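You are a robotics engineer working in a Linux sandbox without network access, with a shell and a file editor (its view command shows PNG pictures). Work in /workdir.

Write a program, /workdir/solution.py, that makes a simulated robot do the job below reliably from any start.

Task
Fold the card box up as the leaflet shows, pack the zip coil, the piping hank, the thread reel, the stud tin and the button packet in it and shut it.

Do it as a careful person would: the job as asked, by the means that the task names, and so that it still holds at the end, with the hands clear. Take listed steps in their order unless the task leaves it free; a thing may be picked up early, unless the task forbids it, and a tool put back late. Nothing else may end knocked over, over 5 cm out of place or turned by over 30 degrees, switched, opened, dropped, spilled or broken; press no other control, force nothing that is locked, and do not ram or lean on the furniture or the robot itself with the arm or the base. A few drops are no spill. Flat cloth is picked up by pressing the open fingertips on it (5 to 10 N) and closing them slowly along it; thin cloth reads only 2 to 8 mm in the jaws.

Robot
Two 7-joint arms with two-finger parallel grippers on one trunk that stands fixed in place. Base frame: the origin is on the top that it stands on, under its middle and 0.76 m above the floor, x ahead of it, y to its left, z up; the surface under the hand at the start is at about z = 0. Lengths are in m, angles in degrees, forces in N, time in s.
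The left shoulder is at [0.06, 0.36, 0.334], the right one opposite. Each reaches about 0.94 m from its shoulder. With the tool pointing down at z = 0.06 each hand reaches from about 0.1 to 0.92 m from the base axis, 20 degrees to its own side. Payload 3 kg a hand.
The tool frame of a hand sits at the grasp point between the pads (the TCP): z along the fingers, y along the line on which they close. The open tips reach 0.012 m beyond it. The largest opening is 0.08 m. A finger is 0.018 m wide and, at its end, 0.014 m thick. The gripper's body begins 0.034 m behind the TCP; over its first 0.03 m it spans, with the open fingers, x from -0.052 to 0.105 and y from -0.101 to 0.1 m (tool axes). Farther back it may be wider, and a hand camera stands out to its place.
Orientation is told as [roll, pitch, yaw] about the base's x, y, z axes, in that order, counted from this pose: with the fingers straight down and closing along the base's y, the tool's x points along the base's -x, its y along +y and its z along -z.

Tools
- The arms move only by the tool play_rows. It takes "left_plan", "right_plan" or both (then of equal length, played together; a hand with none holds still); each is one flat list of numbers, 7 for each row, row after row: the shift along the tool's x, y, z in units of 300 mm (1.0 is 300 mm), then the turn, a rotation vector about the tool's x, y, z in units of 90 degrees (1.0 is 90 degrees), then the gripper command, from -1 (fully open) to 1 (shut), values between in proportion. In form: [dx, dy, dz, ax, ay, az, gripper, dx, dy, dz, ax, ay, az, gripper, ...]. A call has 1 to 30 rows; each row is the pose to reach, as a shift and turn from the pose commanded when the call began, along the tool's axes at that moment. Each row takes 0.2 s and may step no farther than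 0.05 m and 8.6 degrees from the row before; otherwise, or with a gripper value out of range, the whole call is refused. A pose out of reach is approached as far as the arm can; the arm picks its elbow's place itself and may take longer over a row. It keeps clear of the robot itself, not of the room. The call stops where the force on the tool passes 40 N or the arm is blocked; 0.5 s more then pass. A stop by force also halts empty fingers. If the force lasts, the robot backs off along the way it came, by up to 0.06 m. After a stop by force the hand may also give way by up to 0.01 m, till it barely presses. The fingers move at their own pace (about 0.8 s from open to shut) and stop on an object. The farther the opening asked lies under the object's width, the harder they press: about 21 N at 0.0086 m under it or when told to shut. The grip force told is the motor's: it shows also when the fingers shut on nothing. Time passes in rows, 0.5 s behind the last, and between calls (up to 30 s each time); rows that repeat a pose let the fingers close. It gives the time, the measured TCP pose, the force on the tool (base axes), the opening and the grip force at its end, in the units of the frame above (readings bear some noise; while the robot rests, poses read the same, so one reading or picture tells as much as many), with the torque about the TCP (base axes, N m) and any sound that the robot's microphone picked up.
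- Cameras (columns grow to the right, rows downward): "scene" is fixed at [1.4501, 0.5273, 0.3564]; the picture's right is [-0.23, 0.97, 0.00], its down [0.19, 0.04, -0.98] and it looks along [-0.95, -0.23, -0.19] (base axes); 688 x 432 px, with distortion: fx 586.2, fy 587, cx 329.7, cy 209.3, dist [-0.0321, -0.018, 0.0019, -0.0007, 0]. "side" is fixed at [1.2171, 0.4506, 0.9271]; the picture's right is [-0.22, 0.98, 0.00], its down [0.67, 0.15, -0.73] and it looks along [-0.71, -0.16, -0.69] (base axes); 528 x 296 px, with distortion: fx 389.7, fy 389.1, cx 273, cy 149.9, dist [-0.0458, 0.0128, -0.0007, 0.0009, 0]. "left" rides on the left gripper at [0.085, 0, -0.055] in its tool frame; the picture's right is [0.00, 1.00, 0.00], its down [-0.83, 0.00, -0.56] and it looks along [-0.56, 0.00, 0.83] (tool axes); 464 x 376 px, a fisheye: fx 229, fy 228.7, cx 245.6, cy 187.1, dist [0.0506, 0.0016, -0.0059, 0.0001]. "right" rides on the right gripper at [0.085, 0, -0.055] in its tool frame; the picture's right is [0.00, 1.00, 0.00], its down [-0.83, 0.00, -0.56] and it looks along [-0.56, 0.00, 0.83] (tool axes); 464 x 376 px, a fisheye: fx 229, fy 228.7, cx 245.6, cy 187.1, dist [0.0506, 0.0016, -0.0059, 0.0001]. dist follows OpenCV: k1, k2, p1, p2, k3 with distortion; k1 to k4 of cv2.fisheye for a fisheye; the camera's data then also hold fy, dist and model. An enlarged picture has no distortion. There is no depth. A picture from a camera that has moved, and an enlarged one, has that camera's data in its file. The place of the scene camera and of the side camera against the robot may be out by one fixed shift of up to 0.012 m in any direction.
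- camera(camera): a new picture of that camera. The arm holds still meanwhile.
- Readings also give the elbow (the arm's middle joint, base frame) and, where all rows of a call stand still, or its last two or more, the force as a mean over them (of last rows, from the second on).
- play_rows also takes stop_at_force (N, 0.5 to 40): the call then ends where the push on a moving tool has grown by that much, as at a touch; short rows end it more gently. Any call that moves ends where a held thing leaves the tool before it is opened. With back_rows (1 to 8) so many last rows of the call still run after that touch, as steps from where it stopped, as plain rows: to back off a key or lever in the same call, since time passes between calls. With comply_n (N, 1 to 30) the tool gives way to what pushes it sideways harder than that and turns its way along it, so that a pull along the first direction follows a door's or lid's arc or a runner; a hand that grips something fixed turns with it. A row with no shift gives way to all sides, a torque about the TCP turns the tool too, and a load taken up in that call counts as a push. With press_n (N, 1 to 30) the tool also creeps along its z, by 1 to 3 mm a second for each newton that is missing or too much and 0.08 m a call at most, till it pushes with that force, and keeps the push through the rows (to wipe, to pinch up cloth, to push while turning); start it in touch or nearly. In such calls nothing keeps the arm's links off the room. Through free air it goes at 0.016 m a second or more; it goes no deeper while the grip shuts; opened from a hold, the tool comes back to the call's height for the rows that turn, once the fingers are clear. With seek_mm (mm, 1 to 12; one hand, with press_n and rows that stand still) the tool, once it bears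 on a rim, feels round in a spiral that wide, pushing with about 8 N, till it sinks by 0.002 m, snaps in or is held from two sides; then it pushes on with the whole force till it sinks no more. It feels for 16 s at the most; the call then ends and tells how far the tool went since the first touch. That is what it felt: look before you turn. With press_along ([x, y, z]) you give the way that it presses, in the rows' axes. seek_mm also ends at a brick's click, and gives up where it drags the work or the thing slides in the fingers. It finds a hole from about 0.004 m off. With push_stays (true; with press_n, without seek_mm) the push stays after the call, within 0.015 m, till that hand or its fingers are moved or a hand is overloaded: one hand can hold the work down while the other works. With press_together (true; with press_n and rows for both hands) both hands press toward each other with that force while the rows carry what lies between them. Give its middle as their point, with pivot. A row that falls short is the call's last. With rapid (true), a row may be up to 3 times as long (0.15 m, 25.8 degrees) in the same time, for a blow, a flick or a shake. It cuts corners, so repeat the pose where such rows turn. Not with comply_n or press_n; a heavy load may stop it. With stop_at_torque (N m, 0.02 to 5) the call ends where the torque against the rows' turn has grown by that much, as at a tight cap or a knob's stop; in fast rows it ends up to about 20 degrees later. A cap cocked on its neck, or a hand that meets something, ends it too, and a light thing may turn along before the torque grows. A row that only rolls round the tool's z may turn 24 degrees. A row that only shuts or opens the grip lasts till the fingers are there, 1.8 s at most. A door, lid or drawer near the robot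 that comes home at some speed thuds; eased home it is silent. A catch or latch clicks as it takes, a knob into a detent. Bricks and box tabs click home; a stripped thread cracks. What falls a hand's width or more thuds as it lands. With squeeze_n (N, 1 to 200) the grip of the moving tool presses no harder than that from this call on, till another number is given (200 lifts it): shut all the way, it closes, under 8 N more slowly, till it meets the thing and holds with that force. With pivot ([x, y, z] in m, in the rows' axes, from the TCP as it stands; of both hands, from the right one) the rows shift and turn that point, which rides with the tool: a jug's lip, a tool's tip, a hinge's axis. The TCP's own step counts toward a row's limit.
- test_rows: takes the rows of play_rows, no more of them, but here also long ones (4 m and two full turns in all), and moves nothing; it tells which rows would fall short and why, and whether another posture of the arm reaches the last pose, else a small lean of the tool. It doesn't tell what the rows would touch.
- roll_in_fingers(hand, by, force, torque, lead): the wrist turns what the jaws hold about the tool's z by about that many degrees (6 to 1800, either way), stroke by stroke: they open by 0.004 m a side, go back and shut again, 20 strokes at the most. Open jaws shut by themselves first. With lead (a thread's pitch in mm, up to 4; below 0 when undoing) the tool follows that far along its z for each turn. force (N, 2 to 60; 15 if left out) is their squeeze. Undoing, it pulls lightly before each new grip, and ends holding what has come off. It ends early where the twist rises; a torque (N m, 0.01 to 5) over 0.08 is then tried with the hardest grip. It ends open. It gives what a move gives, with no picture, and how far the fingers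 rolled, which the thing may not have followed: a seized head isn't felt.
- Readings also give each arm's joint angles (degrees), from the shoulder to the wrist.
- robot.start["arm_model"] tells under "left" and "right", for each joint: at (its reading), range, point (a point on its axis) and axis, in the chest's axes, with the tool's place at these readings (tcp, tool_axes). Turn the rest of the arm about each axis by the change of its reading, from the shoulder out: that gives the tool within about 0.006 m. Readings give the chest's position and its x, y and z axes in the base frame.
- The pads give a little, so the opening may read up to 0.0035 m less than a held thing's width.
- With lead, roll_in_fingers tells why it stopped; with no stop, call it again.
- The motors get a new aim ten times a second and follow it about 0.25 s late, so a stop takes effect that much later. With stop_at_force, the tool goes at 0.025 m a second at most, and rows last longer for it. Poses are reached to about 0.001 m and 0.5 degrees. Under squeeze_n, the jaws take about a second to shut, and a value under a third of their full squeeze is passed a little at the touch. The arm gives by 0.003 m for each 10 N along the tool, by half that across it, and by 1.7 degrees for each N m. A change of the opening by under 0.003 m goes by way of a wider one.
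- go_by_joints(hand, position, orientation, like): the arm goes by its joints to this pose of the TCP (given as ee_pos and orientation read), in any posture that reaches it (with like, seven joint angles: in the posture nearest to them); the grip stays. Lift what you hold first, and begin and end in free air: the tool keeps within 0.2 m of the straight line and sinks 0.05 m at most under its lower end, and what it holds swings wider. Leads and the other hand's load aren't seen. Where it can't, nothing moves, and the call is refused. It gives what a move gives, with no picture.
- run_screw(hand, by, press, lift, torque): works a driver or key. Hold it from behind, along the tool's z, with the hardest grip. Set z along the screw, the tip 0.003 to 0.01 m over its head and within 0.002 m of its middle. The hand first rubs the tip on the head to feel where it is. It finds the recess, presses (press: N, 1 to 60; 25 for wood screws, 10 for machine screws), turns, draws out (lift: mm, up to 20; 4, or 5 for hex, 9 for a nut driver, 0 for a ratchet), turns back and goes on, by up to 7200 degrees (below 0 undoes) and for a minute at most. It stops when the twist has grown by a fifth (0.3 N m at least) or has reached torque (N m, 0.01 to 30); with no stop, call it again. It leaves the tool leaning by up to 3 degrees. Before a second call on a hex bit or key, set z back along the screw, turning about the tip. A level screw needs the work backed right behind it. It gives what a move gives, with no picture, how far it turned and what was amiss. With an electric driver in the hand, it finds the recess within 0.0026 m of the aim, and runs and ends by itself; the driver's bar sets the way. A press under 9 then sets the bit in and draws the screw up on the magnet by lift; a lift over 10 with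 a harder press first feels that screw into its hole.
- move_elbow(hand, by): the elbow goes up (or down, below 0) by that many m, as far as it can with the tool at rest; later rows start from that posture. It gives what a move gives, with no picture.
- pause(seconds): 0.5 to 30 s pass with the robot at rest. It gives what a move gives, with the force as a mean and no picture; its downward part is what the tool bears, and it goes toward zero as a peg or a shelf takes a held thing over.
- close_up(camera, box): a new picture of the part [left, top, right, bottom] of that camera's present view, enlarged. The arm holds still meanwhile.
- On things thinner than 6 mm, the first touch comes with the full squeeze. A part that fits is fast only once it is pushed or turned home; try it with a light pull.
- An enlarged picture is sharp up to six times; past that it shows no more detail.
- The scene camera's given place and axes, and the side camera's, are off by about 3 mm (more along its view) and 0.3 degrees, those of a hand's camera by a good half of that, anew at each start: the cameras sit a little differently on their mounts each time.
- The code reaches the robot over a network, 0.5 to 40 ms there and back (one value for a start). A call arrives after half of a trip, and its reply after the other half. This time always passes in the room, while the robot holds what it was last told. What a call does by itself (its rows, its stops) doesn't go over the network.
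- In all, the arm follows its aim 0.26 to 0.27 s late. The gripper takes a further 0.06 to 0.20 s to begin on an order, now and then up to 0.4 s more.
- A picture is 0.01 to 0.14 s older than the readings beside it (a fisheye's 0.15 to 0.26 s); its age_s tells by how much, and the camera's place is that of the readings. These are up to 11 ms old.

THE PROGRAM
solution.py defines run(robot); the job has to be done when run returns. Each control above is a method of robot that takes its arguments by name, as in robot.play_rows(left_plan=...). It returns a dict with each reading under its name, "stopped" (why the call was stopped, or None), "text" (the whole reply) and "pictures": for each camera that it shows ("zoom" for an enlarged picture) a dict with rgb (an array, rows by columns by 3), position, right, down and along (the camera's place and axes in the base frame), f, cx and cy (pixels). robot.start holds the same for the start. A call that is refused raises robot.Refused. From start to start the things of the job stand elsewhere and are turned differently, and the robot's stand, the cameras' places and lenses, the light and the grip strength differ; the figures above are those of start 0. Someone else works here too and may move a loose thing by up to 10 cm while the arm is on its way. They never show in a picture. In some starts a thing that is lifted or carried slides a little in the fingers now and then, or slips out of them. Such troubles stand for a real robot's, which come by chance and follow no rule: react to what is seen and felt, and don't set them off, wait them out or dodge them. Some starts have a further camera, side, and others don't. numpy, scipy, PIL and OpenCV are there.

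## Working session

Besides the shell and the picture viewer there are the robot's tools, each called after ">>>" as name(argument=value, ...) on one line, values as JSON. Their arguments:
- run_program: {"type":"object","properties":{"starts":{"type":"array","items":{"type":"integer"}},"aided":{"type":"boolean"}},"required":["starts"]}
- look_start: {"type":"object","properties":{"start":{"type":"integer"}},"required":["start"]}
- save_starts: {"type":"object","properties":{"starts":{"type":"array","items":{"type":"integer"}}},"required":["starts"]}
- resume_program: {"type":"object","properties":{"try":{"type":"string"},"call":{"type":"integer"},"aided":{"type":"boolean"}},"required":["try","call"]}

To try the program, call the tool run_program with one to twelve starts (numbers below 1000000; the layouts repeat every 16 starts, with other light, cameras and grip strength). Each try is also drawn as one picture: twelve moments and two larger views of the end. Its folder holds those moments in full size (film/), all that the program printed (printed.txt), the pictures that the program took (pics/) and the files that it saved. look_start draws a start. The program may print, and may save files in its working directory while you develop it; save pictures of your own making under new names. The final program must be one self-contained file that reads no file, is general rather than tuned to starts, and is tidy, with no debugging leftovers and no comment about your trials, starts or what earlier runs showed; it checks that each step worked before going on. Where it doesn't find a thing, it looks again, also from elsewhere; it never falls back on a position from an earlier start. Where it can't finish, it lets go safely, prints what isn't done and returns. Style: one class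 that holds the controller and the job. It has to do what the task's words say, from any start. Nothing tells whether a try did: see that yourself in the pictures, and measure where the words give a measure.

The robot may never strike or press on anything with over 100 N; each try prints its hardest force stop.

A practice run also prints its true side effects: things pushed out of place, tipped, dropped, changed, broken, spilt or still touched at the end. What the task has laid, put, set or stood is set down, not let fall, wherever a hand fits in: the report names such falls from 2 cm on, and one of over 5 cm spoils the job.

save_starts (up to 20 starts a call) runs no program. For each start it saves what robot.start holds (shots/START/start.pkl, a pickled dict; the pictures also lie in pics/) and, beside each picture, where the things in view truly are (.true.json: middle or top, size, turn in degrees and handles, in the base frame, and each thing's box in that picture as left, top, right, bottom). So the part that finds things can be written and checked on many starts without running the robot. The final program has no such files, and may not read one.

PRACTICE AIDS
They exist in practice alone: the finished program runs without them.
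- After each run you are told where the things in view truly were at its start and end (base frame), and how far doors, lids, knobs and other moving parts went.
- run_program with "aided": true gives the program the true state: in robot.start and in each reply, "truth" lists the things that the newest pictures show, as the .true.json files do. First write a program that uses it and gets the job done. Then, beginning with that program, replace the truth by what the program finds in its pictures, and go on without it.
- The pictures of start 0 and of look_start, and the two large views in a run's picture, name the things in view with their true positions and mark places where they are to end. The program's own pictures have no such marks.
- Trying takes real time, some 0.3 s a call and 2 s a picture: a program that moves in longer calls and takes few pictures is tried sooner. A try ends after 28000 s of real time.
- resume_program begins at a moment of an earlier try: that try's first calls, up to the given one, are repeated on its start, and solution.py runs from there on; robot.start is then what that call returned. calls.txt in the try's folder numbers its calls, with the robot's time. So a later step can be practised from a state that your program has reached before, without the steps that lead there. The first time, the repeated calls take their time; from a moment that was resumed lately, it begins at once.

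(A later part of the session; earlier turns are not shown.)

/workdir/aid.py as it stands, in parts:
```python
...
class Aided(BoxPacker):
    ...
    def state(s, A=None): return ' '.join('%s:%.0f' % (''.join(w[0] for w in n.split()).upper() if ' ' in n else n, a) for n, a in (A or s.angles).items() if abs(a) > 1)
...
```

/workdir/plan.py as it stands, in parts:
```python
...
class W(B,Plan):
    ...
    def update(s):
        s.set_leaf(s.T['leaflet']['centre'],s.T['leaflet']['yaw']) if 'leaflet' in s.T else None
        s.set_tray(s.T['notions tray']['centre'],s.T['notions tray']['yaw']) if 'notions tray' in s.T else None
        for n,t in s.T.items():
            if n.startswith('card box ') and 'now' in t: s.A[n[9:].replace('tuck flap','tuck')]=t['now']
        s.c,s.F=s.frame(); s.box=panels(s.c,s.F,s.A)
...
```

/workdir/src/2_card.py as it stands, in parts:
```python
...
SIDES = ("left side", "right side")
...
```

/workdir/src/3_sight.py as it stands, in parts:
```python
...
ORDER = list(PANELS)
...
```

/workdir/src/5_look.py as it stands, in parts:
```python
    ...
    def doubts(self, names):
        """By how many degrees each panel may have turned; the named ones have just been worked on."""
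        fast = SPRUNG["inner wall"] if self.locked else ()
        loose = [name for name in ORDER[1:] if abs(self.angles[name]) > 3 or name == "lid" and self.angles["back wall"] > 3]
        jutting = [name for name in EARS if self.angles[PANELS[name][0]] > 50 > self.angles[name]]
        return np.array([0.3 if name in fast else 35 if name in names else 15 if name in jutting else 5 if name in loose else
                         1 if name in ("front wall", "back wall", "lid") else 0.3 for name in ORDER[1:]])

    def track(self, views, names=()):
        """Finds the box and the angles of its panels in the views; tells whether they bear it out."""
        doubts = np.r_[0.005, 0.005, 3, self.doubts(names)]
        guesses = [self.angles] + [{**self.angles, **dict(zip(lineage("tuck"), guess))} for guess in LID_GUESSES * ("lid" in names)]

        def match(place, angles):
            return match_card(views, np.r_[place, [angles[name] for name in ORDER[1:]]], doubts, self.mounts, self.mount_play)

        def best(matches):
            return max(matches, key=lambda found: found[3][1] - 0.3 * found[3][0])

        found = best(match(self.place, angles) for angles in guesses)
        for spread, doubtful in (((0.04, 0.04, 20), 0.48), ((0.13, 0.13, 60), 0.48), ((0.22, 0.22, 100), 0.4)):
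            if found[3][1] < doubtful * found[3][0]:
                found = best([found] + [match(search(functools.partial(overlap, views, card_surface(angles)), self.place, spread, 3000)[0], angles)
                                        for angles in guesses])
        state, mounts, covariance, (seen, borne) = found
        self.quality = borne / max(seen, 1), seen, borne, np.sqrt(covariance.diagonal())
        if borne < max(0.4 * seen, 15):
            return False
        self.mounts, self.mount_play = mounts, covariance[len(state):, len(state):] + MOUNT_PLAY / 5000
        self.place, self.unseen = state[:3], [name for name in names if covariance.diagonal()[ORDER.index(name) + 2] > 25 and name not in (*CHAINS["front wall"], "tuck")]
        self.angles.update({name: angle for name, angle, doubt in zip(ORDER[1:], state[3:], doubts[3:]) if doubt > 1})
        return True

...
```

```bash
cd /workdir; cat runs/074_start48/out.txt | cut -c1-220; cat runs/074_start53/out.txt | cut -c1-220
```

```text
survey [ 0.251  0.255 -2.87 ] [ 0.252  0.255 -3.   ] q0.61 edge 0.441 tray [0.558 0.266 0.   ] [0.559, 0.266, 0.006] leaf [ 0.315 -0.023  0.   ] cpu=16
fold the left side
  #21 right works, clear 0.015 [ 0.  0. 90.] hold [0.055 0.066 0.018] [ 0. 35. 45.]
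   crack -0.2
   L3 #30 t=55 q0.53  LS:2 [ 0.253  0.257 -2.901] moved 2
   crack 16.8
   L4 #38 t=66 q0.51  LS:9 LFE:-1 [ 0.254  0.259 -2.801] moved 2
   L5 #49 t=90 q0.64  LS:91 LFE:-33 LBE:-36 [ 0.253  0.258 -2.784] moved 1
fold the right side
  slide [ 0.253  0.258 -2.784] -> [  0.24    0.205 -48.   ] room 0.011 cpu=24
  #69 left works, clear 0.015 [-15.   0. -90.] hold [ 0.    -0.062  0.018] [  0. -20.  90.]
   crack 10.9
   L9 #79 t=142 q0.53  LS:92 LFE:-32 LBE:-43 RS:9 [  0.24    0.204 -47.915] moved 2 TRUE LBE:-35
STOP #84 stopped in row 8 (left hand): the force on the tool passed its limit at 41 N (the rea
   L10 #89 t=165 q0.68  LS:91 LFE:-32 LBE:-35 RS:91 RFE:-34 RBE:-36 [  0.239   0.202 -48.332] moved 3
fold the left front ear
  slide [  0.239   0.202 -48.332] -> [ 0.36   0.415 60.   ] room 0.002 cpu=31
  #110 left works, clear 0.012 [ -4.  -3. 149.] hold [-0.22   0.     0.015] [  0.   0. 180.]
   L14 #125 t=228 q0.69  LS:92 LFE:77 LBE:-36 RS:90 RFE:-35 RBE:-36 [ 0.362  0.415 59.864] moved 2
fold the right front ear
REF   #137 left works, clear 0.018 [-4. 17. 33.] hold [-0.22   0.     0.015] [  0.   0. 180.]
   L16 #151 t=271 q0.70  LS:92 LFE:77 LBE:-37 RS:91 RFE:77 RBE:-36 [ 0.36   0.417 60.233] moved 3
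fold the left back ear
  slide [ 0.36   0.417 60.233] -> [ 0.285  0.355 96.   ] room 0.011 cpu=39
  #175 left works, clear 0.018 [  -4.  -11. -145.] hold [-0.216  0.07   0.018] [  0. -20.   0.]
   crimp 0.0083
   L20 #191 t=341 q0.67  LS:85 LFE:77 LBE:94 RS:91 RFE:77 RBE:-35 [ 0.284  0.357 96.226] moved 1
fold the right back ear
  slide [ 0.284  0.357 96.226] -> [  0.315   0.28  -84.   ] room 0.008 cpu=49
  #225 left works, clear 0.018 [ -4.  -3. -35.] hold [0.17  0.    0.015] [  0.   0. 180.]
   crimp 0.0093
   L26 #242 t=431 q0.63  LS:90 LFE:77 LBE:94 RS:87 RFE:77 RBE:94 [  0.314   0.28  -83.789] moved 1
fold the front wall
  #247 right works, clear 0.009 [  0.   0. 180.] hold [-0.058 -0.02   0.018] [  0.  35. 135.]
   crack 6.2
   L28 #258 t=454 q0.65  WT:5 IW:2 LS:89 LFE:77 LBE:92 RS:87 RFE:77 RBE:93 [  0.315   0.282 -83.603] moved 3
   L29 #268 t=472 q0.56  FW:41 WT:13 IW:3 LS:81 LFE:78 LBE:92 RS:82 RFE:77 RBE:93 [  0.315   0.282 -83.826] moved 1
fold the inner wall
  #268 right works, clear 0.013 [ 0.  0. 90.] hold [-0.115  0.06   0.018] [  0.  35. 180.]
Traceback (most recent call last):
  File "solution.py", line 2121, in run
    try: b.run()
         ~~~~~^^
  File "solution.py", line 2051, in run
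    steps[0][1]()
    ~~~~~~~~~~~^^
  File "solution.py", line 2033, in fold
    self.insist(f"fold the {name}", lambda: work(ahead), list(SPRUNG[name]), lack.get(name, lambda: LEAST[name] - self.angles[name]))
    ~~~~~~~~~~~^^^^^^^^^^^^^^^^^^^^^^^^^^^^^^^^^^^^^^^^^^^^^^^^^^^^^^^^^^^^^^^^^^^^^^^^^^^^^^^^^^^^^^^^^^^^^^^^^^^^^^^^^^^^^^^^^^^^^^
  File "solution.py", line 2021, in insist
    work()
    ~~~~^^
  File "solution.py", line 2033, in <lambda>
    self.insist(f"fold the {name}", lambda: work(ahead), list(SPRUNG[name]), lack.get(name, lambda: LEAST[name] - self.angles[name]))
                                            ~~~~^^^^^^^
  File "solution.py", line 1820, in roll_front
    self.upright_side(side)
    ~~~~~~~~~~~~~~~~~^^^^^^
  File "solution.py", line 1810, in upright_side
    for g in grip_options(self.angles) if name in g["panels"]], 0.04)
             ~~~~~~~~~~~~^^^^^^^^^^^^^
  File "solution.py", line 655, in grip_options
    for name in [side for side in SIDES if angles[side] >= 55] + ["front wall"] * firm:
                                                                 ~~~~~~~~~~~~~~~^~~~~~
TypeError: can't multiply sequence by non-int of type 'numpy.bool'
   L1 button packet False score 0.25 err -1 
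   L2 button packet False score 0.26 err -1 
   L3 stud tin False score 0.32 err -1 
   L4 stud tin False score 0.42 err -1 
   L5 button packet False score 0.05 err -1 
   L6 button packet False score 0.09 err -1 
   L7 stud tin False score 0.28 err -1 
   L8 stud tin False score 0.38 err -1 
   L9 button packet False score 0.25 err -1 
   L10 button packet False score 0.27 err -1 
   L11 stud tin False score 0.33 err -1 
   L12 stud tin False score 0.36 err -1 
   L13 stud tin False score 0.30 err -1 
   L14 stud tin False score 0.38 err -1 
Stopped: the stud tin wasn't found. Not done: finding the things, folding the left side, folding the right side, folding the left front ear, folding the right front ear, folding the left back ear, folding the right back 
```

```bash
cd /workdir; python3 - <<'E'
import re
p='src/5_look.py'; s=open(p).read()
s=s.replace("self.angles.update({name: angle for name, angle, doubt in zip(ORDER[1:], state[3:], doubts[3:]) if doubt > 1})","self.angles.update({name: angle for name, angle, doubt in zip(ORDER[1:], state[3:].tolist(), doubts[3:]) if doubt > 1})")
open(p,'w').write(s)
p='src/2_card.py'; s=open(p).read()
s=s.replace('for name in [side for side in SIDES if angles[side] >= 55] + ["front wall"] * firm:','for name in [side for side in SIDES if angles[side] >= 55] + (["front wall"] if firm else []):')
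open(p,'w').write(s)
E
grep -n '\] \* ' src/*.py | cut -c1-200; for s in 49 50 51 52 55; do echo == $s; grep -v '^  File\|^    \|Traceback\|TypeError' runs/074_start$s/out.txt | cut -c1-190; done
```

```text
src/1_arm.py:35:    return a[..., [1, 2, 0]] * b[..., [2, 0, 1]] - a[..., [2, 0, 1]] * b[..., [1, 2, 0]]
src/1_arm.py:107:SPHERE_MAP = {hand: np.einsum("nk,nj->kjn", np.eye(8)[LINK], np.c_[SPHERES[:, 1:4] * mirror, np.ones(len(LINK))])
src/1_arm.py:158:            x4 = unit(to_shoulder - dot(to_shoulder, z5)[:, None] * z5)
src/2_card.py:95:        top = shift[2] + np.maximum(frame[2] * low, frame[2] * high).sum()
src/2_card.py:167:    lean = style["lean"] * np.interp(angle, [45, 110], [0, 1])
src/2_card.py:233:    axes = np.stack([cross(style["flip"] * Z, -up), style["flip"] * Z, -up], 1) @ turn(Y, style["lean"])
src/2_card.py:240:    return np.array([point[0] + ahead, 0, 0.042]) + PANELS[side][2] * (0.1015 - inward), ear_pose({}, name, style, 0, 90)[1]
src/2_card.py:265:    return (np.array([x, along, z]) + lean[:, 0] * width / 2) / 1000 + lean[:, 2] * TIP, lean @ upright
src/2_card.py:286:        rise = [(x[0] + 12, z[0], 64), *zip(x, z, [64] * 6), (94, 78, 64), (87, 74, 64), (81, 68, 64)]
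src/2_card.py:290:        rise = [(x[0] + 12, z[0] + 10, 64), *zip(x, z, [64] * 6)][:-1]
src/2_card.py:310:    return shift + rotation @ (PANELS[wing][1] + 0.042 * PANELS[wing][2] - 0.035 * X), turn(Y, lean) @ pointing_down(style["flip"] * Y)
src/2_card.py:413:        rotation, point = tilt @ pointing_down(flip * Y), np.r_[spot, CARD] - tilt[2] @ foot[(foot @ tilt[2]).argmin()] * Z
src/2_card.py:414:        point[:2] += tilt[:2, 2] * (GRIP_HEIGHT - height / 2)
src/3_sight.py:25:    return np.stack([view["cx"] + view["f"] * scale * x, view["cy"] + view.get("fy", view["f"]) * scale * y], -1) - 0.5
src/3_sight.py:42:    cones = rays * np.sqrt(1 - sines ** 2)[:, None] + sines[:, None] * (np.cos(around) * across + np.sin(around) * cross(rays, across))
src/3_sight.py:127:    inside = BORDERS[..., :2].astype(np.float32) @ np.swapaxes(start[..., :2].astype(np.float32) + reach[..., None] * ways[..., :2], -1, -2)
src/3_sight.py:154:    pixels = pixels[:, None, None] + taps[..., None] * sideways[:, None, None]
src/3_sight.py:165:    evidence *= length[:, None] * (np.minimum(inner[..., 3], outer[..., 3]) > distance[:, None])
src/3_sight.py:241:    inside = EDGE_FRAME[::3, :, 0] - EDGE_FRAME[::3, :, 2] * np.resize([0.004, 0.004, 0.014], len(EDGE_FRAME[::3]))[:, None]
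src/3_sight.py:261:    corners = np.c_[rectangle(-x, x, -y, y), [z] * 4]
src/3_sight.py:293:    found = [search(score, centre + Z * spread[2] * ((2 * i + 1) / sectors - 1), spread / np.array([1, 1, sectors]), count, 5)
src/4_motion.py:38:        return np.radians(SIGNS[hand] * self.readings[f"{hand}_joint angles"] + OFFSETS)
src/4_motion.py:59:                self.shunned += [(hand, self.taken[hand])] * (stop == "out of reach")
src/4_motion.py:79:        self.play(hand, [(*self.aim[hand], opening)] * rows, **options)
src/4_motion.py:143:                if s[2] + np.maximum(r[2] * low, r[2] * high).sum() > least_height]
src/4_motion.py:347:                                  like=(SIGNS[hand] * (np.degrees(posture) - OFFSETS)).tolist())
src/5_look.py:5:        parts = [(self.tray[1] + TRAY_RIM @ self.tray[0].T - 0.007 * Z, [0.009] * len(TRAY_RIM))] * things
src/5_look.py:9:                      (tip_spheres(*self.pose(hand), self.readings[f"{hand}_grip_width"]), [0.015, 0.018] * 2),
src/5_look.py:33:        return np.r_[self.on_table(self.packed[name] * [1, 1, 0])[0][:2], self.packed[name][2] + self.place[2]]
src/5_look.py:74:        names += ["lid", "tuck"] * ("back wall" in names) + [name for wall in CHAINS if wall in names for name in CHAINS[wall]]
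src/6_job.py:174:                gap = 1000 * self.readings[f"{hand}_grip_width"] * c - 17.5 * s
src/6_job.py:196:        tray, self.tray = self.tray, (*self.tray[:3], self.tray[3] * [1, 1, 0])
== 49
   L0 button packet True score 0.54 err 4 
survey [0.249 0.242 4.388] [0.25  0.243 5.   ] q0.63 edge 0.484 tray [0.559 0.264 0.   ] [0.56, 0.267, 0.006] leaf [0.429 0.007 0.   ] cpu=15
fold the left side
  slide [0.249 0.242 4.388] -> [  0.24   0.25 -30.  ] room 0.009 cpu=22
STOP #26 stopped in row 6 (left hand): the force on the tool passed its limit at 40 N (the rea
  slide [  0.244   0.244 -15.   ] -> [0.27 0.37 0.  ] room 0.012 cpu=29
  #50 right works, clear 0.012 [ 0.  0. 90.] hold [0.055 0.066 0.018] [ 0. 35. 90.]
   crack 13.6
   L7 #61 t=102 q0.50  LS:6 LBE:1 [0.272 0.372 0.071] moved 3
   L8 #74 t=129 q0.64  LS:90 LFE:-32 LBE:-34 [0.272 0.372 0.206] moved 1
fold the right side
  #79 left works, clear 0.018 [-15.   0. -90.] hold [ 0.055 -0.062  0.018] [  0. -20.  90.]
   crack 9.8
   L10 #90 t=152 q0.53  LS:92 LFE:-33 LBE:-35 RS:10 [0.274 0.373 0.297] moved 2
STOP #95 stopped in row 4 (left hand): the force on the tool passed its limit at 42 N (the rea
   L11 #100 t=172 q0.64  LS:90 LFE:-32 LBE:-33 RS:86 RFE:-15 RBE:-18 [ 0.275  0.371 -0.011] moved 3
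fold the left front ear
  slide [ 0.275  0.371 -0.011] -> [ 0.375  0.46  60.   ] room 0.004 cpu=36
  #119 left works, clear 0.018 [ -4.  -3. 149.] hold [-0.22  -0.07   0.015] [0. 0. 0.]
   L15 #132 t=225 q0.66  LS:91 LFE:76 LBE:-35 RS:85 RFE:-16 RBE:-17 [ 0.374  0.462 60.537] moved 2
fold the right front ear
  #141 left works, clear 0.018 [-5.  1. 16.] hold [-0.17  -0.07   0.015] [0. 0. 0.]
   L17 #155 t=257 q0.67  LS:91 LFE:77 LBE:-36 RS:86 RFE:77 RBE:-17 [ 0.375  0.462 60.548] moved 1
fold the left back ear
  slide [ 0.375  0.462 60.548] -> [ 0.285  0.475 96.   ] room 0.014 cpu=42
  #179 left works, clear 0.018 [ 4. 11. 35.] hold [-0.216  0.07   0.018] [  0. -20.   0.]
   crimp 0.0088
   L21 #196 t=320 q0.69  LS:85 LFE:77 LBE:95 RS:86 RFE:77 RBE:-17 [ 0.284  0.476 96.219] moved 2
fold the right back ear
  slide [ 0.284  0.476 96.219] -> [  0.33   0.34 -84.  ] room 0.004 cpu=50
  #229 left works, clear 0.018 [ -5.  -2. -18.] hold [ 0.17  -0.07   0.015] [  0.   0. 180.]
   crimp 0.0094
   L27 #245 t=403 q0.64  LS:90 LFE:77 LBE:94 RS:83 RFE:77 RBE:95 [  0.33    0.339 -83.716] moved 1
fold the front wall
  #250 right works, clear 0.015 [  0.   0. 180.] hold [-0.058 -0.02   0.018] [  0.  35. 135.]
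   crack 7.0
   L29 #263 t=429 q0.69  FW:1 WT:4 IW:3 LS:91 LFE:77 LBE:93 RS:83 RFE:76 RBE:94 [  0.33    0.341 -83.517] moved 2 TRUE WT:10
   L30 #273 t=447 q0.58  FW:40 WT:14 IW:4 LS:81 LFE:77 LBE:93 RS:79 RFE:77 RBE:94 [  0.331   0.34  -83.771] moved 1
fold the inner wall
  slide [  0.331   0.34  -83.771] -> [   0.315    0.355 -120.   ] room 0.023 cpu=62
== 50
survey [0.235 0.299 1.109] [0.235 0.299 1.   ] q0.54 edge 0.447 tray [0.573 0.202 0.   ] [0.573, 0.203, 0.006] leaf [ 0.302 -0.016  0.   ] cpu=17
fold the left side
  #20 right works, clear 0.018 [ 0.  0. 90.] hold [0.055 0.066 0.018] [ 0. 35. 45.]
   crack 15.1
   L3 #30 t=55 q0.49  LS:8 [0.237 0.302 1.077] moved 3
   L4 #41 t=79 q0.62  LS:91 LFE:-33 LBE:-35 [0.237 0.301 1.012] moved 1
fold the right side
  slide [0.237 0.301 1.012] -> [ 0.36   0.415 24.   ] room 0.011 cpu=24
  #60 left works, clear 0.018 [-15.   0. -90.] hold [ 0.    -0.062  0.018] [  0. -20.  90.]
   crack 8.3
   L8 #72 t=130 q0.58  LS:90 LFE:-36 LBE:-35 RS:11 [ 0.364  0.417 23.947] moved 3
   L9 #84 t=156 q0.66  LS:91 LFE:-33 LBE:-35 RS:92 RFE:-34 RBE:-37 [ 0.364  0.417 23.623] moved 2
fold the left front ear
  slide [ 0.364  0.417 23.623] -> [ 0.39   0.415 54.   ] room 0.011 cpu=30
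  #107 left works, clear 0.018 [ -4.  -3. 147.] hold [-0.22  -0.07   0.015] [  0.   0. 180.]
   L14 #121 t=208 q0.66  LS:92 LFE:77 LBE:-35 RS:92 RFE:-34 RBE:-36 [ 0.393  0.416 53.49 ] moved 3
fold the right front ear
  #126 left works, clear 0.018 [-4.  3. 34.] hold [-0.17  -0.07   0.015] [  0.   0. 180.]
   L16 #139 t=237 q0.66  LS:92 LFE:77 LBE:-35 RS:91 RFE:80 RBE:-36 [ 0.393  0.418 53.715] moved 2
fold the left back ear
  slide [ 0.393  0.418 53.715] -> [ 0.3    0.385 96.   ] room 0.025 cpu=39
  #159 left works, clear 0.016 [  -4.   17. -148.] hold [-0.218  0.066  0.018] [  0. -20. -60.]
   crimp 0.009
   L20 #176 t=302 q0.65  LS:86 LFE:77 LBE:94 RS:90 RFE:77 RBE:-36 [ 0.3    0.386 95.402] moved 1
fold the right back ear
  slide [ 0.3    0.386 95.402] -> [  0.345   0.28  -84.   ] room 0.011 cpu=48
  #209 left works, clear 0.010 [ -4.  -3. -37.] hold [ 0.17  -0.07   0.015] [  0.   0. 180.]
   crimp 0.0095
   L26 #226 t=390 q0.61  LS:91 LFE:77 LBE:95 RS:86 RFE:77 RBE:95 [  0.344   0.279 -83.74 ] moved 1
fold the front wall
  #231 right works, clear 0.007 [  0.   0. 180.] hold [-0.055 -0.003  0.018] [  0. -20. -45.]
   crack 6.6
   L28 #241 t=412 q0.63  WT:4 LS:90 LFE:77 LBE:94 RS:86 RFE:77 RBE:94 [  0.345   0.281 -83.585] moved 2
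   L29 #252 t=431 q0.49  FW:40 WT:14 IW:5 LS:81 LFE:77 LBE:94 RS:81 RFE:77 RBE:94 [  0.345   0.281 -83.745] moved 1
fold the inner wall
  slide [  0.345   0.281 -83.745] -> [   0.345    0.295 -102.   ] room 0.031 cpu=62
== 51
   L1 button packet False score 0.31 err -1 
   L2 button packet False score 0.32 err -1 
   L2 stud tin True score 0.43 err 3 
   L3 button packet False score 0.13 err -1 
   L4 button packet False score 0.21 err -1 
   L5 button packet False score 0.30 err -1 
   L6 button packet False score 0.29 err -1 
survey [ 0.241  0.189 10.47 ] [ 0.242  0.19  11.   ] q0.55 edge 0.435 tray [0.557 0.184 0.   ] [0.559, 0.186, 0.006] leaf [ 0.339 -0.014  0.   ] cpu=29
fold the left side
  slide [ 0.241  0.189 10.47 ] -> [  0.255   0.235 -42.   ] room 0.010 cpu=36
STOP #34 stopped in row 7 (left hand): the held thing left the tool; the commanded pose is now
   L9 #39 t=75 q0.68   [ 0.24   0.198 -9.43 ] moved 19
  slide [ 0.24   0.198 -9.43 ] -> [ 0.27  0.25 -6.  ] room 0.012 cpu=42
  #58 right works, clear 0.014 [ 0.  0. 90.] hold [-0.     0.066  0.018] [ 0. 35. 45.]
   crack 13.3
   L13 #68 t=116 q0.56  LS:6 [ 0.27   0.251 -6.134] moved 1
   L14 #80 t=142 q0.65  LS:92 LFE:-38 LBE:-38 [ 0.27   0.251 -5.959] moved 0
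fold the right side
  slide [ 0.27   0.251 -5.959] -> [  0.24   0.19 -30.  ] room 0.012 cpu=49
  #99 left works, clear 0.017 [ -8.   0. -90.] hold [ 0.055 -0.062  0.018] [  0. -20.  90.]
   crack 10.9
   L18 #111 t=188 q0.58  LS:92 LFE:-41 LBE:-37 RS:9 [  0.241   0.189 -29.974] moved 2
STOP #116 stopped in row 5 (left hand): the force on the tool passed its limit at 40 N (the rea
   L19 #121 t=208 q0.67  LS:93 LFE:-37 LBE:-36 RS:88 RFE:-23 RBE:-26 [  0.242   0.185 -29.834] moved 4
fold the left front ear
  slide [  0.242   0.185 -29.834] -> [ 0.375  0.4   42.   ] room 0.011 cpu=55
  #141 left works, clear 0.013 [ -4.  -3. 142.] hold [-0.22  -0.07   0.015] [  0.   0. 180.]
   L23 #155 t=269 q0.53  LS:91 LFE:77 LBE:-38 RS:87 RFE:-23 RBE:-26 [ 0.377  0.399 41.419] moved 2
fold the right front ear
  #162 left works, clear 0.018 [-5.  2. 23.] hold [-0.17  -0.07   0.015] [  0.   0. 180.]
   L25 #176 t=303 q0.61  LS:91 LFE:77 LBE:-39 RS:88 RFE:77 RBE:-27 [ 0.377  0.399 41.107] moved 1
fold the left back ear
  slide [ 0.377  0.399 41.107] -> [ 0.36  0.34 60.  ] room 0.018 cpu=62
  #199 right works, clear 0.016 [ 4. -3. 38.] hold [ 0.115 -0.07   0.018] [ 0. 35.  0.]
   crimp 0.0093
   L29 #216 t=369 q0.60  LS:86 LFE:78 LBE:93 RS:86 RFE:78 RBE:-26 [ 0.361  0.344 59.546] moved 2
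fold the right back ear
  slide [ 0.361  0.344 59.546] -> [   0.285    0.25  -114.   ] room 0.010 cpu=70
   L32 #236 t=404 q0.57   [   0.283    0.248 -113.648] moved 1 TRUE RFE:77
  #236 right works, clear 0.009 [  4.   2. 154.] hold [ 0.168 -0.074  0.018] [ 0. 20. 60.]
   crimp 0.0092
   L33 #252 t=436 q0.54  LS:86 LFE:77 LBE:96 RS:82 RFE:83 RBE:95 [   0.283    0.248 -113.524] moved 0
fold the front wall
  #260 right works, clear 0.018 [  0.   0. 180.] hold [-0.058 -0.035  0.018] [  0.  35. 135.]
   crack 6.6
   L35 #271 t=465 q0.53  FW:2 WT:4 IW:3 LS:87 LFE:76 LBE:94 RS:84 RFE:76 RBE:95 [   0.281    0.251 -113.274] moved 4 TRUE WT:9
   L36 #280 t=481 q0.49  FW:41 WT:14 IW:2 LS:81 LFE:76 LBE:92 RS:80 RFE:76 RBE:94 [   0.282    0.251 -113.496] moved 1
fold the inner wall
  #280 right works, clear 0.017 [ 0.  0. 90.] hold [-0.166 -0.     0.018] [  0. -20.   0.]
== 52
survey [ 0.279  0.179 22.481] [ 0.279  0.179 22.   ] q0.48 edge 0.434 tray [0.572 0.275 0.   ] [0.571, 0.274, 0.006] leaf [ 0.404 -0.05   0.   ] cpu=16
fold the left side
  slide [ 0.279  0.179 22.481] -> [  0.285   0.19  -48.   ] room 0.003 cpu=23
STOP #27 stopped in row 7 (right hand): the held thing left the tool; the commanded pose is no
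   L3 #32 t=58 q0.52   [0.269 0.187 8.2  ] moved 18
  slide [0.269 0.187 8.2  ] -> [  0.285   0.19  -48.   ] room 0.010 cpu=28
STOP #42 stopped in row 6 (right hand): the held thing left the tool; the commanded pose is no
   L5 #47 t=75 q0.59   [  0.265   0.187 -10.676] moved 19
  slide [  0.265   0.187 -10.676] -> [  0.285   0.19  -48.   ] room 0.013 cpu=33
STOP #56 stopped in row 7 (right hand): the held thing left the tool; the commanded pose is no
   L7 #61 t=92 q0.66   [  0.268   0.186 -33.541] moved 22
  #68 right works, clear 0.018 [-8.  0. 90.] hold [-0.     0.066  0.018] [ 0. 35. 45.]
   crack 11.3
   L9 #78 t=117 q0.60  LS:8 [  0.27    0.187 -33.661] moved 2
   L10 #90 t=142 q0.62  LS:90 LFE:-37 LBE:-36 [  0.27    0.187 -33.616] moved 1
fold the right side
  #95 left works, clear 0.018 [-15.   0. -90.] hold [ 0.    -0.062  0.018] [  0. -20.  90.]
   crack 10.6
   L12 #106 t=166 q0.50  LS:93 LFE:-37 LBE:-37 RS:9 RBE:1 [  0.27    0.188 -33.74 ] moved 1
STOP #111 stopped in row 8 (left hand): the force on the tool passed its limit at 41 N (the rea
   L13 #116 t=188 q0.65  LS:91 LFE:-38 LBE:-37 RS:91 RFE:-35 RBE:-37 [  0.271   0.184 -33.952] moved 4
fold the left front ear
  slide [  0.271   0.184 -33.952] -> [  0.345   0.205 -84.   ] room 0.012 cpu=42
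  #135 right works, clear 0.018 [ -4.  -3. 141.] hold [-0.17   0.07   0.015] [ 0.  0. 60.]
   L17 #149 t=239 q0.66  LS:90 LFE:77 LBE:-36 RS:91 RFE:-34 RBE:-37 [  0.344   0.203 -84.196] moved 2
fold the right front ear
  #154 right works, clear 0.008 [   4.   -3. -146.] hold [-0.17   0.07   0.015] [0. 0. 0.]
   L19 #167 t=268 q0.65  LS:89 LFE:77 LBE:-39 RS:92 RFE:87 RBE:-37 [  0.345   0.203 -85.135] moved 2 TRUE RFE:76
fold the left back ear
  slide [  0.345   0.203 -85.135] -> [  0.315   0.175 -48.   ] room 0.010 cpu=52
  #186 right works, clear 0.009 [  -4.    3. -144.] hold [0.17  0.07  0.015] [0. 0. 0.]
   crimp 0.0086
   L23 #202 t=324 q0.63  LS:86 LFE:77 LBE:93 RS:91 RFE:76 RBE:-38 [  0.316   0.172 -47.635] moved 3
fold the right back ear
  #208 right works, clear 0.006 [  4.   3. 142.] hold [0.166 0.07  0.018] [ 0. 20.  0.]
   crimp 0.0083
   L25 #224 t=361 q0.63  LS:85 LFE:77 LBE:93 RS:86 RFE:76 RBE:94 [  0.318   0.173 -47.576] moved 2
fold the front wall
  #230 left works, clear 0.018 [ 15.   0. 180.] hold [-0.074  0.     0.015] [   0.    0. -135.]
   crack 7.4
   L27 #244 t=394 q0.61  FW:1 WT:1 IW:-2 LS:83 LFE:78 LBE:91 RS:87 RFE:77 RBE:93 [  0.319   0.177 -47.76 ] moved 6
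   crack 6.2
   L28 #252 t=405 q0.60  WT:3 IW:-1 LS:84 LFE:78 LBE:91 RS:87 RFE:77 RBE:93 [  0.318   0.178 -47.65 ] moved 1
   L29 #263 t=423 q0.55  FW:35 WT:17 IW:6 LS:79 LFE:76 LBE:91 RS:81 RFE:77 RBE:93 [  0.319   0.177 -47.467] moved 1
fold the inner wall
  slide [  0.319   0.177 -47.467] -> [  0.345   0.295 -96.   ] room 0.020 cpu=65
== 55
survey [ 0.263  0.222 17.123] [ 0.264  0.223 17.   ] q0.51 edge 0.437 tray [0.651 0.216 0.   ] [0.651, 0.217, 0.006] leaf [ 0.332 -0.063  0.   ] cpu=17
fold the left side
  #21 right works, clear 0.006 [ 0.  0. 90.] hold [0.055 0.066 0.018] [ 0. 35. 45.]
   crack -0.2
   L3 #30 t=58 q0.48  LBE:1 [ 0.264  0.224 17.121] moved 1
   crack 15.0
   L4 #38 t=70 q0.44  LS:9 LFE:-1 LBE:1 [ 0.264  0.225 17.121] moved 1
   L5 #50 t=96 q0.63  LS:91 LFE:-32 LBE:-35 [ 0.264  0.225 17.184] moved 1
fold the right side
  slide [ 0.264  0.225 17.184] -> [  0.33   0.16 -18.  ] room 0.021 cpu=24
  #70 left works, clear 0.018 [ -8.   0. -90.] hold [ 0.    -0.062  0.018] [  0. -20.  90.]
   crack 8.7
   L9 #80 t=139 q0.52  LS:91 LFE:-32 LBE:-32 RS:8 [  0.33    0.161 -17.659] moved 1
   L10 #91 t=164 q0.65  LS:92 LFE:-31 LBE:-35 RS:93 RFE:-40 RBE:-40 [  0.331   0.161 -17.799] moved 2
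fold the left front ear
  #97 right works, clear 0.006 [  4.   3. -31.] hold [-0.22  -0.07   0.018] [ -0.  35. -60.]
   L12 #110 t=198 q0.64  LS:91 LFE:77 LBE:-36 RS:93 RFE:-40 RBE:-42 [  0.331   0.161 -17.887] moved 1
fold the right front ear
  #118 left works, clear 0.018 [-4.  3. 40.] hold [-0.17  -0.07   0.015] [  0.   0. 120.]
   L14 #131 t=233 q0.64  LS:92 LFE:78 LBE:-35 RS:90 RFE:77 RBE:-40 [  0.332   0.162 -17.743] moved 2
fold the left back ear
  #136 right works, clear 0.016 [  -4.    3. -145.] hold [0.17  0.    0.015] [  0.   0. 180.]
   crimp 0.0095
   L16 #152 t=271 q0.58  LS:86 LFE:78 LBE:95 RS:91 RFE:79 RBE:-40 [  0.333   0.162 -17.96 ] moved 1
fold the right back ear
  slide [  0.333   0.162 -17.96 ] -> [  0.405   0.205 -60.   ] room 0.017 cpu=39
  #171 left works, clear 0.016 [ -4.  -3. -40.] hold [0.17  0.    0.015] [  0.   0. 180.]
   crimp 0.0087
   L20 #188 t=333 q0.57  LS:91 LFE:77 LBE:94 RS:87 RFE:77 RBE:94 [  0.406   0.204 -59.681] moved 1
fold the front wall
  #193 right works, clear 0.018 [  0.   0. 180.] hold [-0.058 -0.     0.015] [  0.   0. -90.]
   crack 5.7
   L22 #204 t=358 q0.60  WT:7 LS:90 LFE:77 LBE:94 RS:88 RFE:78 RBE:93 [  0.407   0.203 -59.63 ] moved 1
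   L23 #215 t=376 q0.54  FW:39 WT:16 IW:4 LS:82 LFE:77 LBE:94 RS:81 RFE:78 RBE:94 [  0.407   0.204 -59.688] moved 1
fold the inner wall
  #215 right works, clear 0.018 [ 0.  0. 90.] hold [-0.17  -0.     0.018] [  0.  35. 135.]
```

```bash
cd /workdir; for s in 56 57 58 60 61; do echo == $s; grep -v '^  File\|^    \|Traceback\|TypeError' runs/074_start$s/out.txt | cut -c1-190; done
```

```text
== 56
survey [  0.26    0.235 -29.258] [  0.26    0.236 -29.   ] q0.60 edge 0.430 tray [0.559 0.254 0.   ] [0.557, 0.252, 0.006] leaf [ 0.399 -0.072  0.   ] cpu=16
fold the left side
  #21 right works, clear 0.018 [-8.  0. 90.] hold [-0.     0.066  0.018] [ 0. 35. 45.]
   crack 10.1
   L3 #32 t=57 q0.60  LS:8 [  0.262   0.237 -29.556] moved 2
   L4 #44 t=83 q0.64  LS:91 LFE:-38 LBE:-36 [  0.263   0.237 -29.506] moved 1
fold the right side
  slide [  0.263   0.237 -29.506] -> [  0.27   0.16 -42.  ] room -0.000 cpu=25
  #63 left works, clear 0.015 [ -8.   0. -90.] hold [ 0.    -0.062  0.018] [  0. -20.  90.]
   crack 12.0
   L8 #75 t=132 q0.58  LS:90 LFE:-42 LBE:-37 RS:8 [  0.268   0.159 -41.79 ] moved 2
   L9 #86 t=157 q0.68  LS:92 LFE:-38 LBE:-37 RS:93 RFE:-39 RBE:-41 [  0.269   0.161 -42.068] moved 3
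fold the left front ear
  slide [  0.269   0.161 -42.068] -> [0.27  0.145 6.   ] room 0.011 cpu=31
  #106 right works, clear 0.008 [  4.   3. -39.] hold [-0.174 -0.07   0.018] [  0. -20. 180.]
   L13 #119 t=211 q0.54  LS:90 LFE:78 LBE:-37 RS:92 RFE:-39 RBE:-41 [0.273 0.143 5.536] moved 3
fold the right front ear
  #127 left works, clear 0.018 [-4. 17. 38.] hold [-0.115  0.     0.015] [0. 0. 0.]
!! right hand out of reach, approached as far as the arm can: row 5 (row 5: the arm would meet the other arm; short by 0.028 m and 0.0 degrees)
!! right hand out of reach, approached as far as the arm can: row 2 (row 2: the arm would meet the other arm; short by 0.03 m and 0.0 degrees)
!! right hand out of reach, approached as far as the arm can: row 7 (row 7: the arm would meet the other arm; short by 0.021 m and 0.0 degrees)
   L15 #143 t=256 q0.54  LS:90 LFE:78 LBE:-38 RS:90 RFE:77 RBE:-38 [0.273 0.145 5.538] moved 2
fold the left back ear
  slide [0.273 0.145 5.538] -> [  0.3     0.145 -42.   ] room 0.010 cpu=40
  #162 right works, clear 0.018 [  -4.    3. -142.] hold [0.17  0.07  0.015] [  0.   0. -60.]
STOP #166 stopped in row 2 (left hand): the force on the tool passed its limit at 40 N (the rea
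   L19 #172 t=299 q0.64  LS:85 LFE:76 LBE:-36 RS:92 RFE:76 RBE:-39 [  0.301   0.143 -41.762] moved 1
fold the left back ear
  #177 right works, clear 0.018 [  -4.    3. -144.] hold [0.17  0.07  0.015] [  0.   0. -60.]
   crimp 0.0093
   L21 #193 t=332 q0.61  LS:86 LFE:76 LBE:93 RS:92 RFE:76 RBE:-38 [  0.301   0.143 -41.765] moved 1
fold the right back ear
  slide [  0.301   0.143 -41.765] -> [  0.33    0.175 -66.   ] room 0.008 cpu=49
  #212 left works, clear 0.018 [ -4.  11. -37.] hold [0.17  0.07  0.015] [  0.   0. 180.]
   crimp 0.0086
   L25 #229 t=392 q0.60  LS:86 LFE:76 LBE:93 RS:86 RFE:77 RBE:94 [  0.331   0.175 -66.072] moved 2
fold the front wall
  #234 right works, clear 0.017 [  8.   0. 180.] hold [-0.062  0.038  0.018] [ -0.  20. -45.]
   crack 5.8
   L27 #244 t=414 q0.57  WT:6 IW:2 LS:86 LFE:77 LBE:93 RS:86 RFE:77 RBE:93 [  0.331   0.176 -65.842] moved 1
   L28 #253 t=429 q0.56  FW:38 WT:15 IW:4 LS:81 LFE:77 LBE:93 RS:81 RFE:76 RBE:94 [  0.332   0.176 -65.781] moved 1
fold the inner wall
  #253 right works, clear 0.018 [  0.   0. -90.] hold [-0.17   0.06   0.018] [  0.  35. 135.]
== 57
survey [ 0.228  0.189 -0.695] [ 0.23   0.189 -1.   ] q0.69 edge 0.435 tray [0.566 0.257 0.   ] [0.568, 0.257, 0.006] leaf [ 0.35  -0.022  0.   ] cpu=16
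fold the left side
  slide [ 0.228  0.189 -0.695] -> [  0.255   0.205 -48.   ] room 0.017 cpu=21
STOP #25 stopped in row 10 (right hand): the held thing left the tool; the commanded pose is n
   L3 #30 t=54 q0.72   [  0.245   0.2   -32.322] moved 16
  #35 right works, clear 0.018 [-8.  0. 90.] hold [-0.     0.066  0.018] [ 0. 35. 45.]
   crack 12.4
   L5 #46 t=76 q0.60  LS:7 [  0.247   0.202 -32.649] moved 2
   L6 #58 t=102 q0.68  LS:91 LFE:-38 LBE:-37 [  0.246   0.202 -32.538] moved 1
fold the right side
  #63 left works, clear 0.018 [ -8.   0. -90.] hold [ 0.055 -0.062  0.018] [  0. -20.  90.]
   crack 13.1
   L8 #74 t=126 q0.59  LS:89 LFE:-41 LBE:-36 RS:8 RBE:1 [  0.247   0.201 -32.56 ] moved 1
STOP #79 stopped in row 5 (left hand): the force on the tool passed its limit at 41 N (the rea
   L9 #84 t=147 q0.69  LS:91 LFE:-38 LBE:-37 RS:88 RFE:-23 RBE:-26 [  0.245   0.197 -33.269] moved 6
fold the left front ear
  slide [  0.245   0.197 -33.269] -> [ 0.36   0.415 60.   ] room 0.004 cpu=29
  #107 left works, clear 0.014 [ -4.  -3. 142.] hold [-0.22   0.     0.015] [  0.   0. 180.]
   L13 #121 t=212 q0.67  LS:91 LFE:77 LBE:-37 RS:87 RFE:-23 RBE:-25 [ 0.36   0.416 59.915] moved 3
fold the right front ear
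  #126 left works, clear 0.018 [-5. 16. 21.] hold [-0.17  -0.07   0.015] [  0.   0. 120.]
   L15 #139 t=243 q0.68  LS:90 LFE:78 LBE:-37 RS:87 RFE:78 RBE:-26 [ 0.361  0.417 59.937] moved 1
fold the left back ear
  slide [ 0.361  0.417 59.937] -> [ 0.33   0.325 66.   ] room 0.017 cpu=36
  #158 left works, clear 0.015 [  -4.    3. -143.] hold [-0.216  0.07   0.018] [  0. -20.   0.]
   crimp 0.009
   L19 #175 t=305 q0.61  LS:86 LFE:75 LBE:97 RS:89 RFE:77 RBE:-26 [ 0.33   0.326 65.388] moved 1
fold the right back ear
  slide [ 0.33   0.326 65.388] -> [  0.33    0.205 -78.   ] room 0.006 cpu=46
  #195 left works, clear 0.018 [ -5.  12. -27.] hold [0.115 0.    0.015] [  0.   0. 120.]
   crimp 0.0092
   L23 #212 t=381 q0.60  LS:92 LFE:77 LBE:97 RS:83 RFE:77 RBE:95 [  0.329   0.204 -77.462] moved 2
fold the front wall
  slide [  0.329   0.204 -77.462] -> [  0.36    0.295 -96.   ] room 0.018 cpu=54
  #231 right works, clear 0.018 [  0.   0. 180.] hold [-0.074 -0.024  0.018] [-0. 20. 90.]
   crack 6.3
   L27 #242 t=427 q0.62  FW:2 WT:3 LS:90 LFE:78 LBE:96 RS:83 RFE:79 RBE:93 [  0.36    0.296 -96.27 ] moved 2 TRUE WT:8
   L28 #253 t=445 q0.56  FW:40 WT:15 IW:3 LS:82 LFE:77 LBE:96 RS:80 RFE:76 RBE:94 [  0.361   0.297 -96.422] moved 1
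fold the inner wall
  #253 right works, clear 0.013 [  0.   0. -90.] hold [-0.115 -0.06   0.018] [  0.  35. 180.]
== 58
survey [  0.252   0.182 -36.018] [  0.253   0.182 -36.   ] q0.66 edge 0.437 tray [0.553 0.216 0.   ] [0.552, 0.215, 0.006] leaf [ 0.388 -0.018  0.   ] cpu=15
fold the left side
  #21 right works, clear 0.016 [-8.  0. 90.] hold [-0.     0.066  0.018] [ 0. 35. 45.]
   crack 10.9
   L3 #31 t=55 q0.61  LS:8 LFE:1 [  0.255   0.184 -36.261] moved 3
   L4 #43 t=81 q0.65  LS:91 LFE:-39 LBE:-37 [  0.255   0.183 -36.007] moved 1
fold the right side
  #48 left works, clear 0.015 [-15.   0. -90.] hold [ 0.    -0.062  0.018] [  0. -20.  90.]
   crack -0.2
   L6 #58 t=105 q0.65  LS:91 LFE:-40 LBE:-37 RS:2 [  0.254   0.183 -36.013] moved 1
   crack 12.4
   L7 #64 t=113 q0.58  LS:91 LFE:-40 LBE:-37 RS:9 [  0.254   0.183 -35.94 ] moved 0
   L8 #75 t=138 q0.67  LS:92 LFE:-38 LBE:-37 RS:92 RFE:-34 RBE:-36 [  0.255   0.184 -36.137] moved 2
fold the left front ear
  slide [  0.255   0.184 -36.137] -> [ 0.36   0.415 48.   ] room 0.004 cpu=23
  #94 left works, clear 0.013 [ -4.  -3. 141.] hold [-0.22  -0.07   0.015] [0. 0. 0.]
   L12 #108 t=191 q0.57  LS:91 LFE:77 LBE:-38 RS:91 RFE:-33 RBE:-36 [ 0.362  0.415 47.15 ] moved 4
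fold the right front ear
  #113 left works, clear 0.007 [-4.  3. 33.] hold [-0.17  -0.07   0.015] [0. 0. 0.]
   L14 #127 t=221 q0.61  LS:92 LFE:78 LBE:-38 RS:91 RFE:78 RBE:-37 [ 0.362  0.417 47.413] moved 3
fold the left back ear
  slide [ 0.362  0.417 47.413] -> [ 0.33  0.34 72.  ] room 0.010 cpu=30
  #148 left works, clear 0.015 [  -4.    3. -142.] hold [-0.216  0.07   0.018] [  0. -20.   0.]
   crimp 0.008
   L18 #165 t=281 q0.61  LS:87 LFE:75 LBE:96 RS:92 RFE:76 RBE:-36 [ 0.331  0.341 71.398] moved 3
fold the right back ear
  slide [ 0.331  0.341 71.398] -> [  0.345   0.31  -84.   ] room 0.010 cpu=37
  #198 left works, clear 0.018 [ -4.  -3. -36.] hold [ 0.17  -0.07   0.015] [  0.   0. 180.]
   crimp 0.009
   L24 #214 t=364 q0.55  LS:90 LFE:77 LBE:93 RS:87 RFE:77 RBE:94 [  0.344   0.31  -83.713] moved 1
fold the front wall
  #219 right works, clear 0.018 [  0.   0. 180.] hold [-0.074 -0.024  0.018] [-0. 20. 90.]
   crack 6.3
   L26 #229 t=386 q0.58  FW:2 WT:2 LS:91 LFE:77 LBE:93 RS:87 RFE:78 RBE:93 [  0.345   0.311 -83.792] moved 1 TRUE WT:8
   L27 #239 t=404 q0.54  FW:39 WT:16 IW:4 LS:82 LFE:76 LBE:94 RS:81 RFE:77 RBE:94 [  0.345   0.311 -83.898] moved 1
fold the inner wall
  slide [  0.345   0.311 -83.898] -> [   0.285    0.295 -114.   ] room 0.011 cpu=50
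== 60
survey [ 0.239  0.289 13.862] [ 0.241  0.289 14.   ] q0.58 edge 0.442 tray [0.653 0.173 0.   ] [0.653, 0.173, 0.006] leaf [ 0.423 -0.044  0.   ] cpu=16
fold the left side
  #20 right works, clear 0.012 [ 0.  0. 90.] hold [0.055 0.066 0.018] [ 0. 35. 45.]
   crack 13.2
   L3 #30 t=55 q0.48  LS:7 [ 0.241  0.292 13.989] moved 3
   L4 #41 t=79 q0.66  LS:91 LFE:-32 LBE:-35 [ 0.241  0.291 14.127] moved 1
fold the right side
  slide [ 0.241  0.291 14.127] -> [ 0.39  0.4  18.  ] room 0.017 cpu=23
  #60 left works, clear 0.016 [-15.   0. -90.] hold [-0.055 -0.062  0.018] [  0. -20.  90.]
   crack 11.1
   L8 #73 t=129 q0.58  LS:91 LFE:-32 LBE:-35 RS:10 [ 0.392  0.401 18.276] moved 3
   L9 #85 t=155 q0.64  LS:91 LFE:-33 LBE:-35 RS:93 RFE:-40 RBE:-37 [ 0.394  0.403 17.991] moved 3
fold the left front ear
  slide [ 0.394  0.403 17.991] -> [ 0.405  0.4   54.   ] room 0.016 cpu=29
  #104 left works, clear 0.018 [ -4.  -3. 148.] hold [-0.22   0.     0.015] [  0.   0. 180.]
   L13 #118 t=205 q0.67  LS:91 LFE:77 LBE:-36 RS:92 RFE:-41 RBE:-37 [ 0.406  0.401 53.693] moved 2
fold the right front ear
  #123 left works, clear 0.018 [-4.  3. 41.] hold [-0.17  -0.07   0.015] [  0.   0. 180.]
   L15 #136 t=235 q0.65  LS:91 LFE:77 LBE:-36 RS:90 RFE:77 RBE:-37 [ 0.406  0.402 53.838] moved 2
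fold the left back ear
  slide [ 0.406  0.402 53.838] -> [ 0.465  0.4   30.   ] room 0.027 cpu=37
  #154 right works, clear 0.018 [  -4.    3. -144.] hold [ 0.166 -0.07   0.018] [  0. -20. 180.]
   crimp 0.0088
   L19 #170 t=288 q0.57  LS:86 LFE:78 LBE:94 RS:93 RFE:78 RBE:-38 [ 0.466  0.399 30.442] moved 3
fold the right back ear
  #176 left works, clear 0.009 [ -4.  11. -39.] hold [-0.216 -0.07   0.018] [  0.  20. 180.]
   crimp 0.0087
   L21 #193 t=328 q0.63  LS:87 LFE:77 LBE:94 RS:85 RFE:78 RBE:93 [ 0.467  0.4   30.491] moved 1
fold the front wall
  #199 left works, clear 0.018 [0. 0. 0.] hold [-0.055  0.003  0.018] [  0. -20.  45.]
   crack 6.9
   L23 #212 t=357 q0.57  FW:1 WT:5 IW:-4 LS:87 LFE:77 LBE:95 RS:83 RFE:78 RBE:93 [ 0.468  0.403 30.417] moved 3
   L24 #222 t=375 q0.57  FW:39 WT:18 LS:81 LFE:77 LBE:93 RS:80 RFE:77 RBE:92 [ 0.468  0.403 30.42 ] moved 0
fold the inner wall
  slide [ 0.468  0.403 30.42 ] -> [ 0.435  0.355 54.   ] room 0.024 cpu=48
== 61
   L0 button packet True score 0.49 err 5 
survey [0.299 0.236 2.966] [0.302 0.236 3.   ] q0.63 edge 0.483 tray [0.649 0.289 0.   ] [0.65, 0.287, 0.006] leaf [0.361 0.052 0.   ] cpu=15
fold the left side
  slide [0.299 0.236 2.966] -> [  0.3     0.265 -30.   ] room 0.012 cpu=21
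STOP #25 stopped in row 8 (right hand): the held thing left the tool; the commanded pose is no
   L3 #30 t=51 q0.67   [  0.296   0.257 -19.906] moved 16
  #35 right works, clear 0.016 [ 0.  0. 90.] hold [-0.055  0.066  0.018] [ 0. 35. 45.]
STOP #39 stopped in row 7 (right hand): the force on the tool passed its limit at 40 N (the re
   L5 #44 t=68 q0.68   [  0.296   0.258 -20.114] moved 1
fold the left side
  #49 right works, clear 0.014 [ 0.  0. 90.] hold [-0.055  0.066  0.018] [ 0. 35. 45.]
   crack 14.9
   L7 #60 t=88 q0.62  LS:7 [  0.299   0.26  -20.349] moved 3
STOP #62 stopped in row 7 (right hand): the force on the tool passed its limit at 40 N (the re
   L8 #67 t=95 q0.67  LS:6 [  0.298   0.26  -20.275] moved 1
fold the left side
  #72 right works, clear 0.014 [ 0.  0. 90.] hold [-0.055  0.066  0.018] [ 0. 35. 45.]
   L10 #86 t=128 q0.66  LS:90 LFE:-32 LBE:-31 [  0.299   0.261 -20.336] moved 1
fold the right side
  #91 left works, clear 0.017 [-15.   0. -90.] hold [ 0.    -0.062  0.018] [  0. -20.  90.]
   crack 9.9
   L12 #102 t=151 q0.54  LS:91 LFE:-33 LBE:-43 RS:8 RFE:-1 [  0.298   0.262 -20.326] moved 1 TRUE LBE:-31
   L13 #114 t=177 q0.64  LS:91 LFE:-32 LBE:-31 RS:92 RFE:-35 RBE:-37 [  0.3     0.262 -20.528] moved 2
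fold the left front ear
  slide [  0.3     0.262 -20.528] -> [  0.375   0.34  -90.   ] room 0.011 cpu=31
  #134 right works, clear 0.017 [ -4.  -3. 145.] hold [-0.115  0.07   0.018] [  0.  35. 180.]
   L17 #147 t=229 q0.65  LS:89 LFE:76 LBE:-30 RS:91 RFE:-35 RBE:-36 [  0.374   0.337 -90.275] moved 2
fold the right front ear
  #152 right works, clear 0.018 [   4.   -3. -145.] hold [-0.115 -0.07   0.018] [  0.  35. 180.]
   L19 #165 t=257 q0.62  LS:89 LFE:77 LBE:-30 RS:90 RFE:77 RBE:-38 [  0.374   0.337 -90.521] moved 1
fold the left back ear
  slide [  0.374   0.337 -90.521] -> [  0.315   0.445 108.   ] room 0.011 cpu=38
  #198 left works, clear 0.018 [  -4.    3. -147.] hold [-0.218  0.066  0.018] [  0. -20. -60.]
STOP #203 stopped in row 1 (right hand): the force on the tool passed its limit at 40 N (the re
   L25 #209 t=320 q0.62  LS:85 LFE:76 LBE:-31 RS:91 RFE:77 RBE:-37 [  0.312   0.443 108.975] moved 5
fold the left back ear
  #214 left works, clear 0.018 [  -4.   17. -150.] hold [-0.218  0.066  0.018] [  0. -20. -60.]
   crimp 0.0083
   L27 #232 t=356 q0.61  LS:86 LFE:76 LBE:95 RS:91 RFE:76 RBE:-37 [  0.312   0.443 109.133] moved 1
fold the right back ear
  slide [  0.312   0.443 109.133] -> [  0.375   0.34  -90.   ] room 0.012 cpu=47
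  #265 left works, clear 0.018 [ -4.  -3. -37.] hold [ 0.17  -0.07   0.015] [  0.   0. 180.]
   crimp 0.0089
   L33 #282 t=440 q0.58  LS:90 LFE:76 LBE:95 RS:87 RFE:77 RBE:95 [  0.373   0.338 -89.773] moved 1
fold the front wall
  slide [  0.373   0.338 -89.773] -> [   0.36    0.34 -114.  ] room 0.027 cpu=55
  #301 right works, clear 0.018 [  0.   0. 180.] hold [-0.055  0.003  0.018] [  0. -20.  45.]
   crack 5.8
   L37 #313 t=487 q0.55  FW:2 WT:3 LS:90 LFE:76 LBE:96 RS:89 RFE:78 RBE:93 [   0.361    0.342 -113.852] moved 3 TRUE WT:8
   L38 #324 t=506 q0.46  FW:40 WT:13 IW:4 LS:82 LFE:74 LBE:94 RS:82 RFE:77 RBE:94 [   0.361    0.343 -113.929] moved 1
fold the inner wall
  #324 right works, clear 0.013 [  0.   0. -90.] hold [-0.115  0.06   0.018] [  0.  35. 180.]
```

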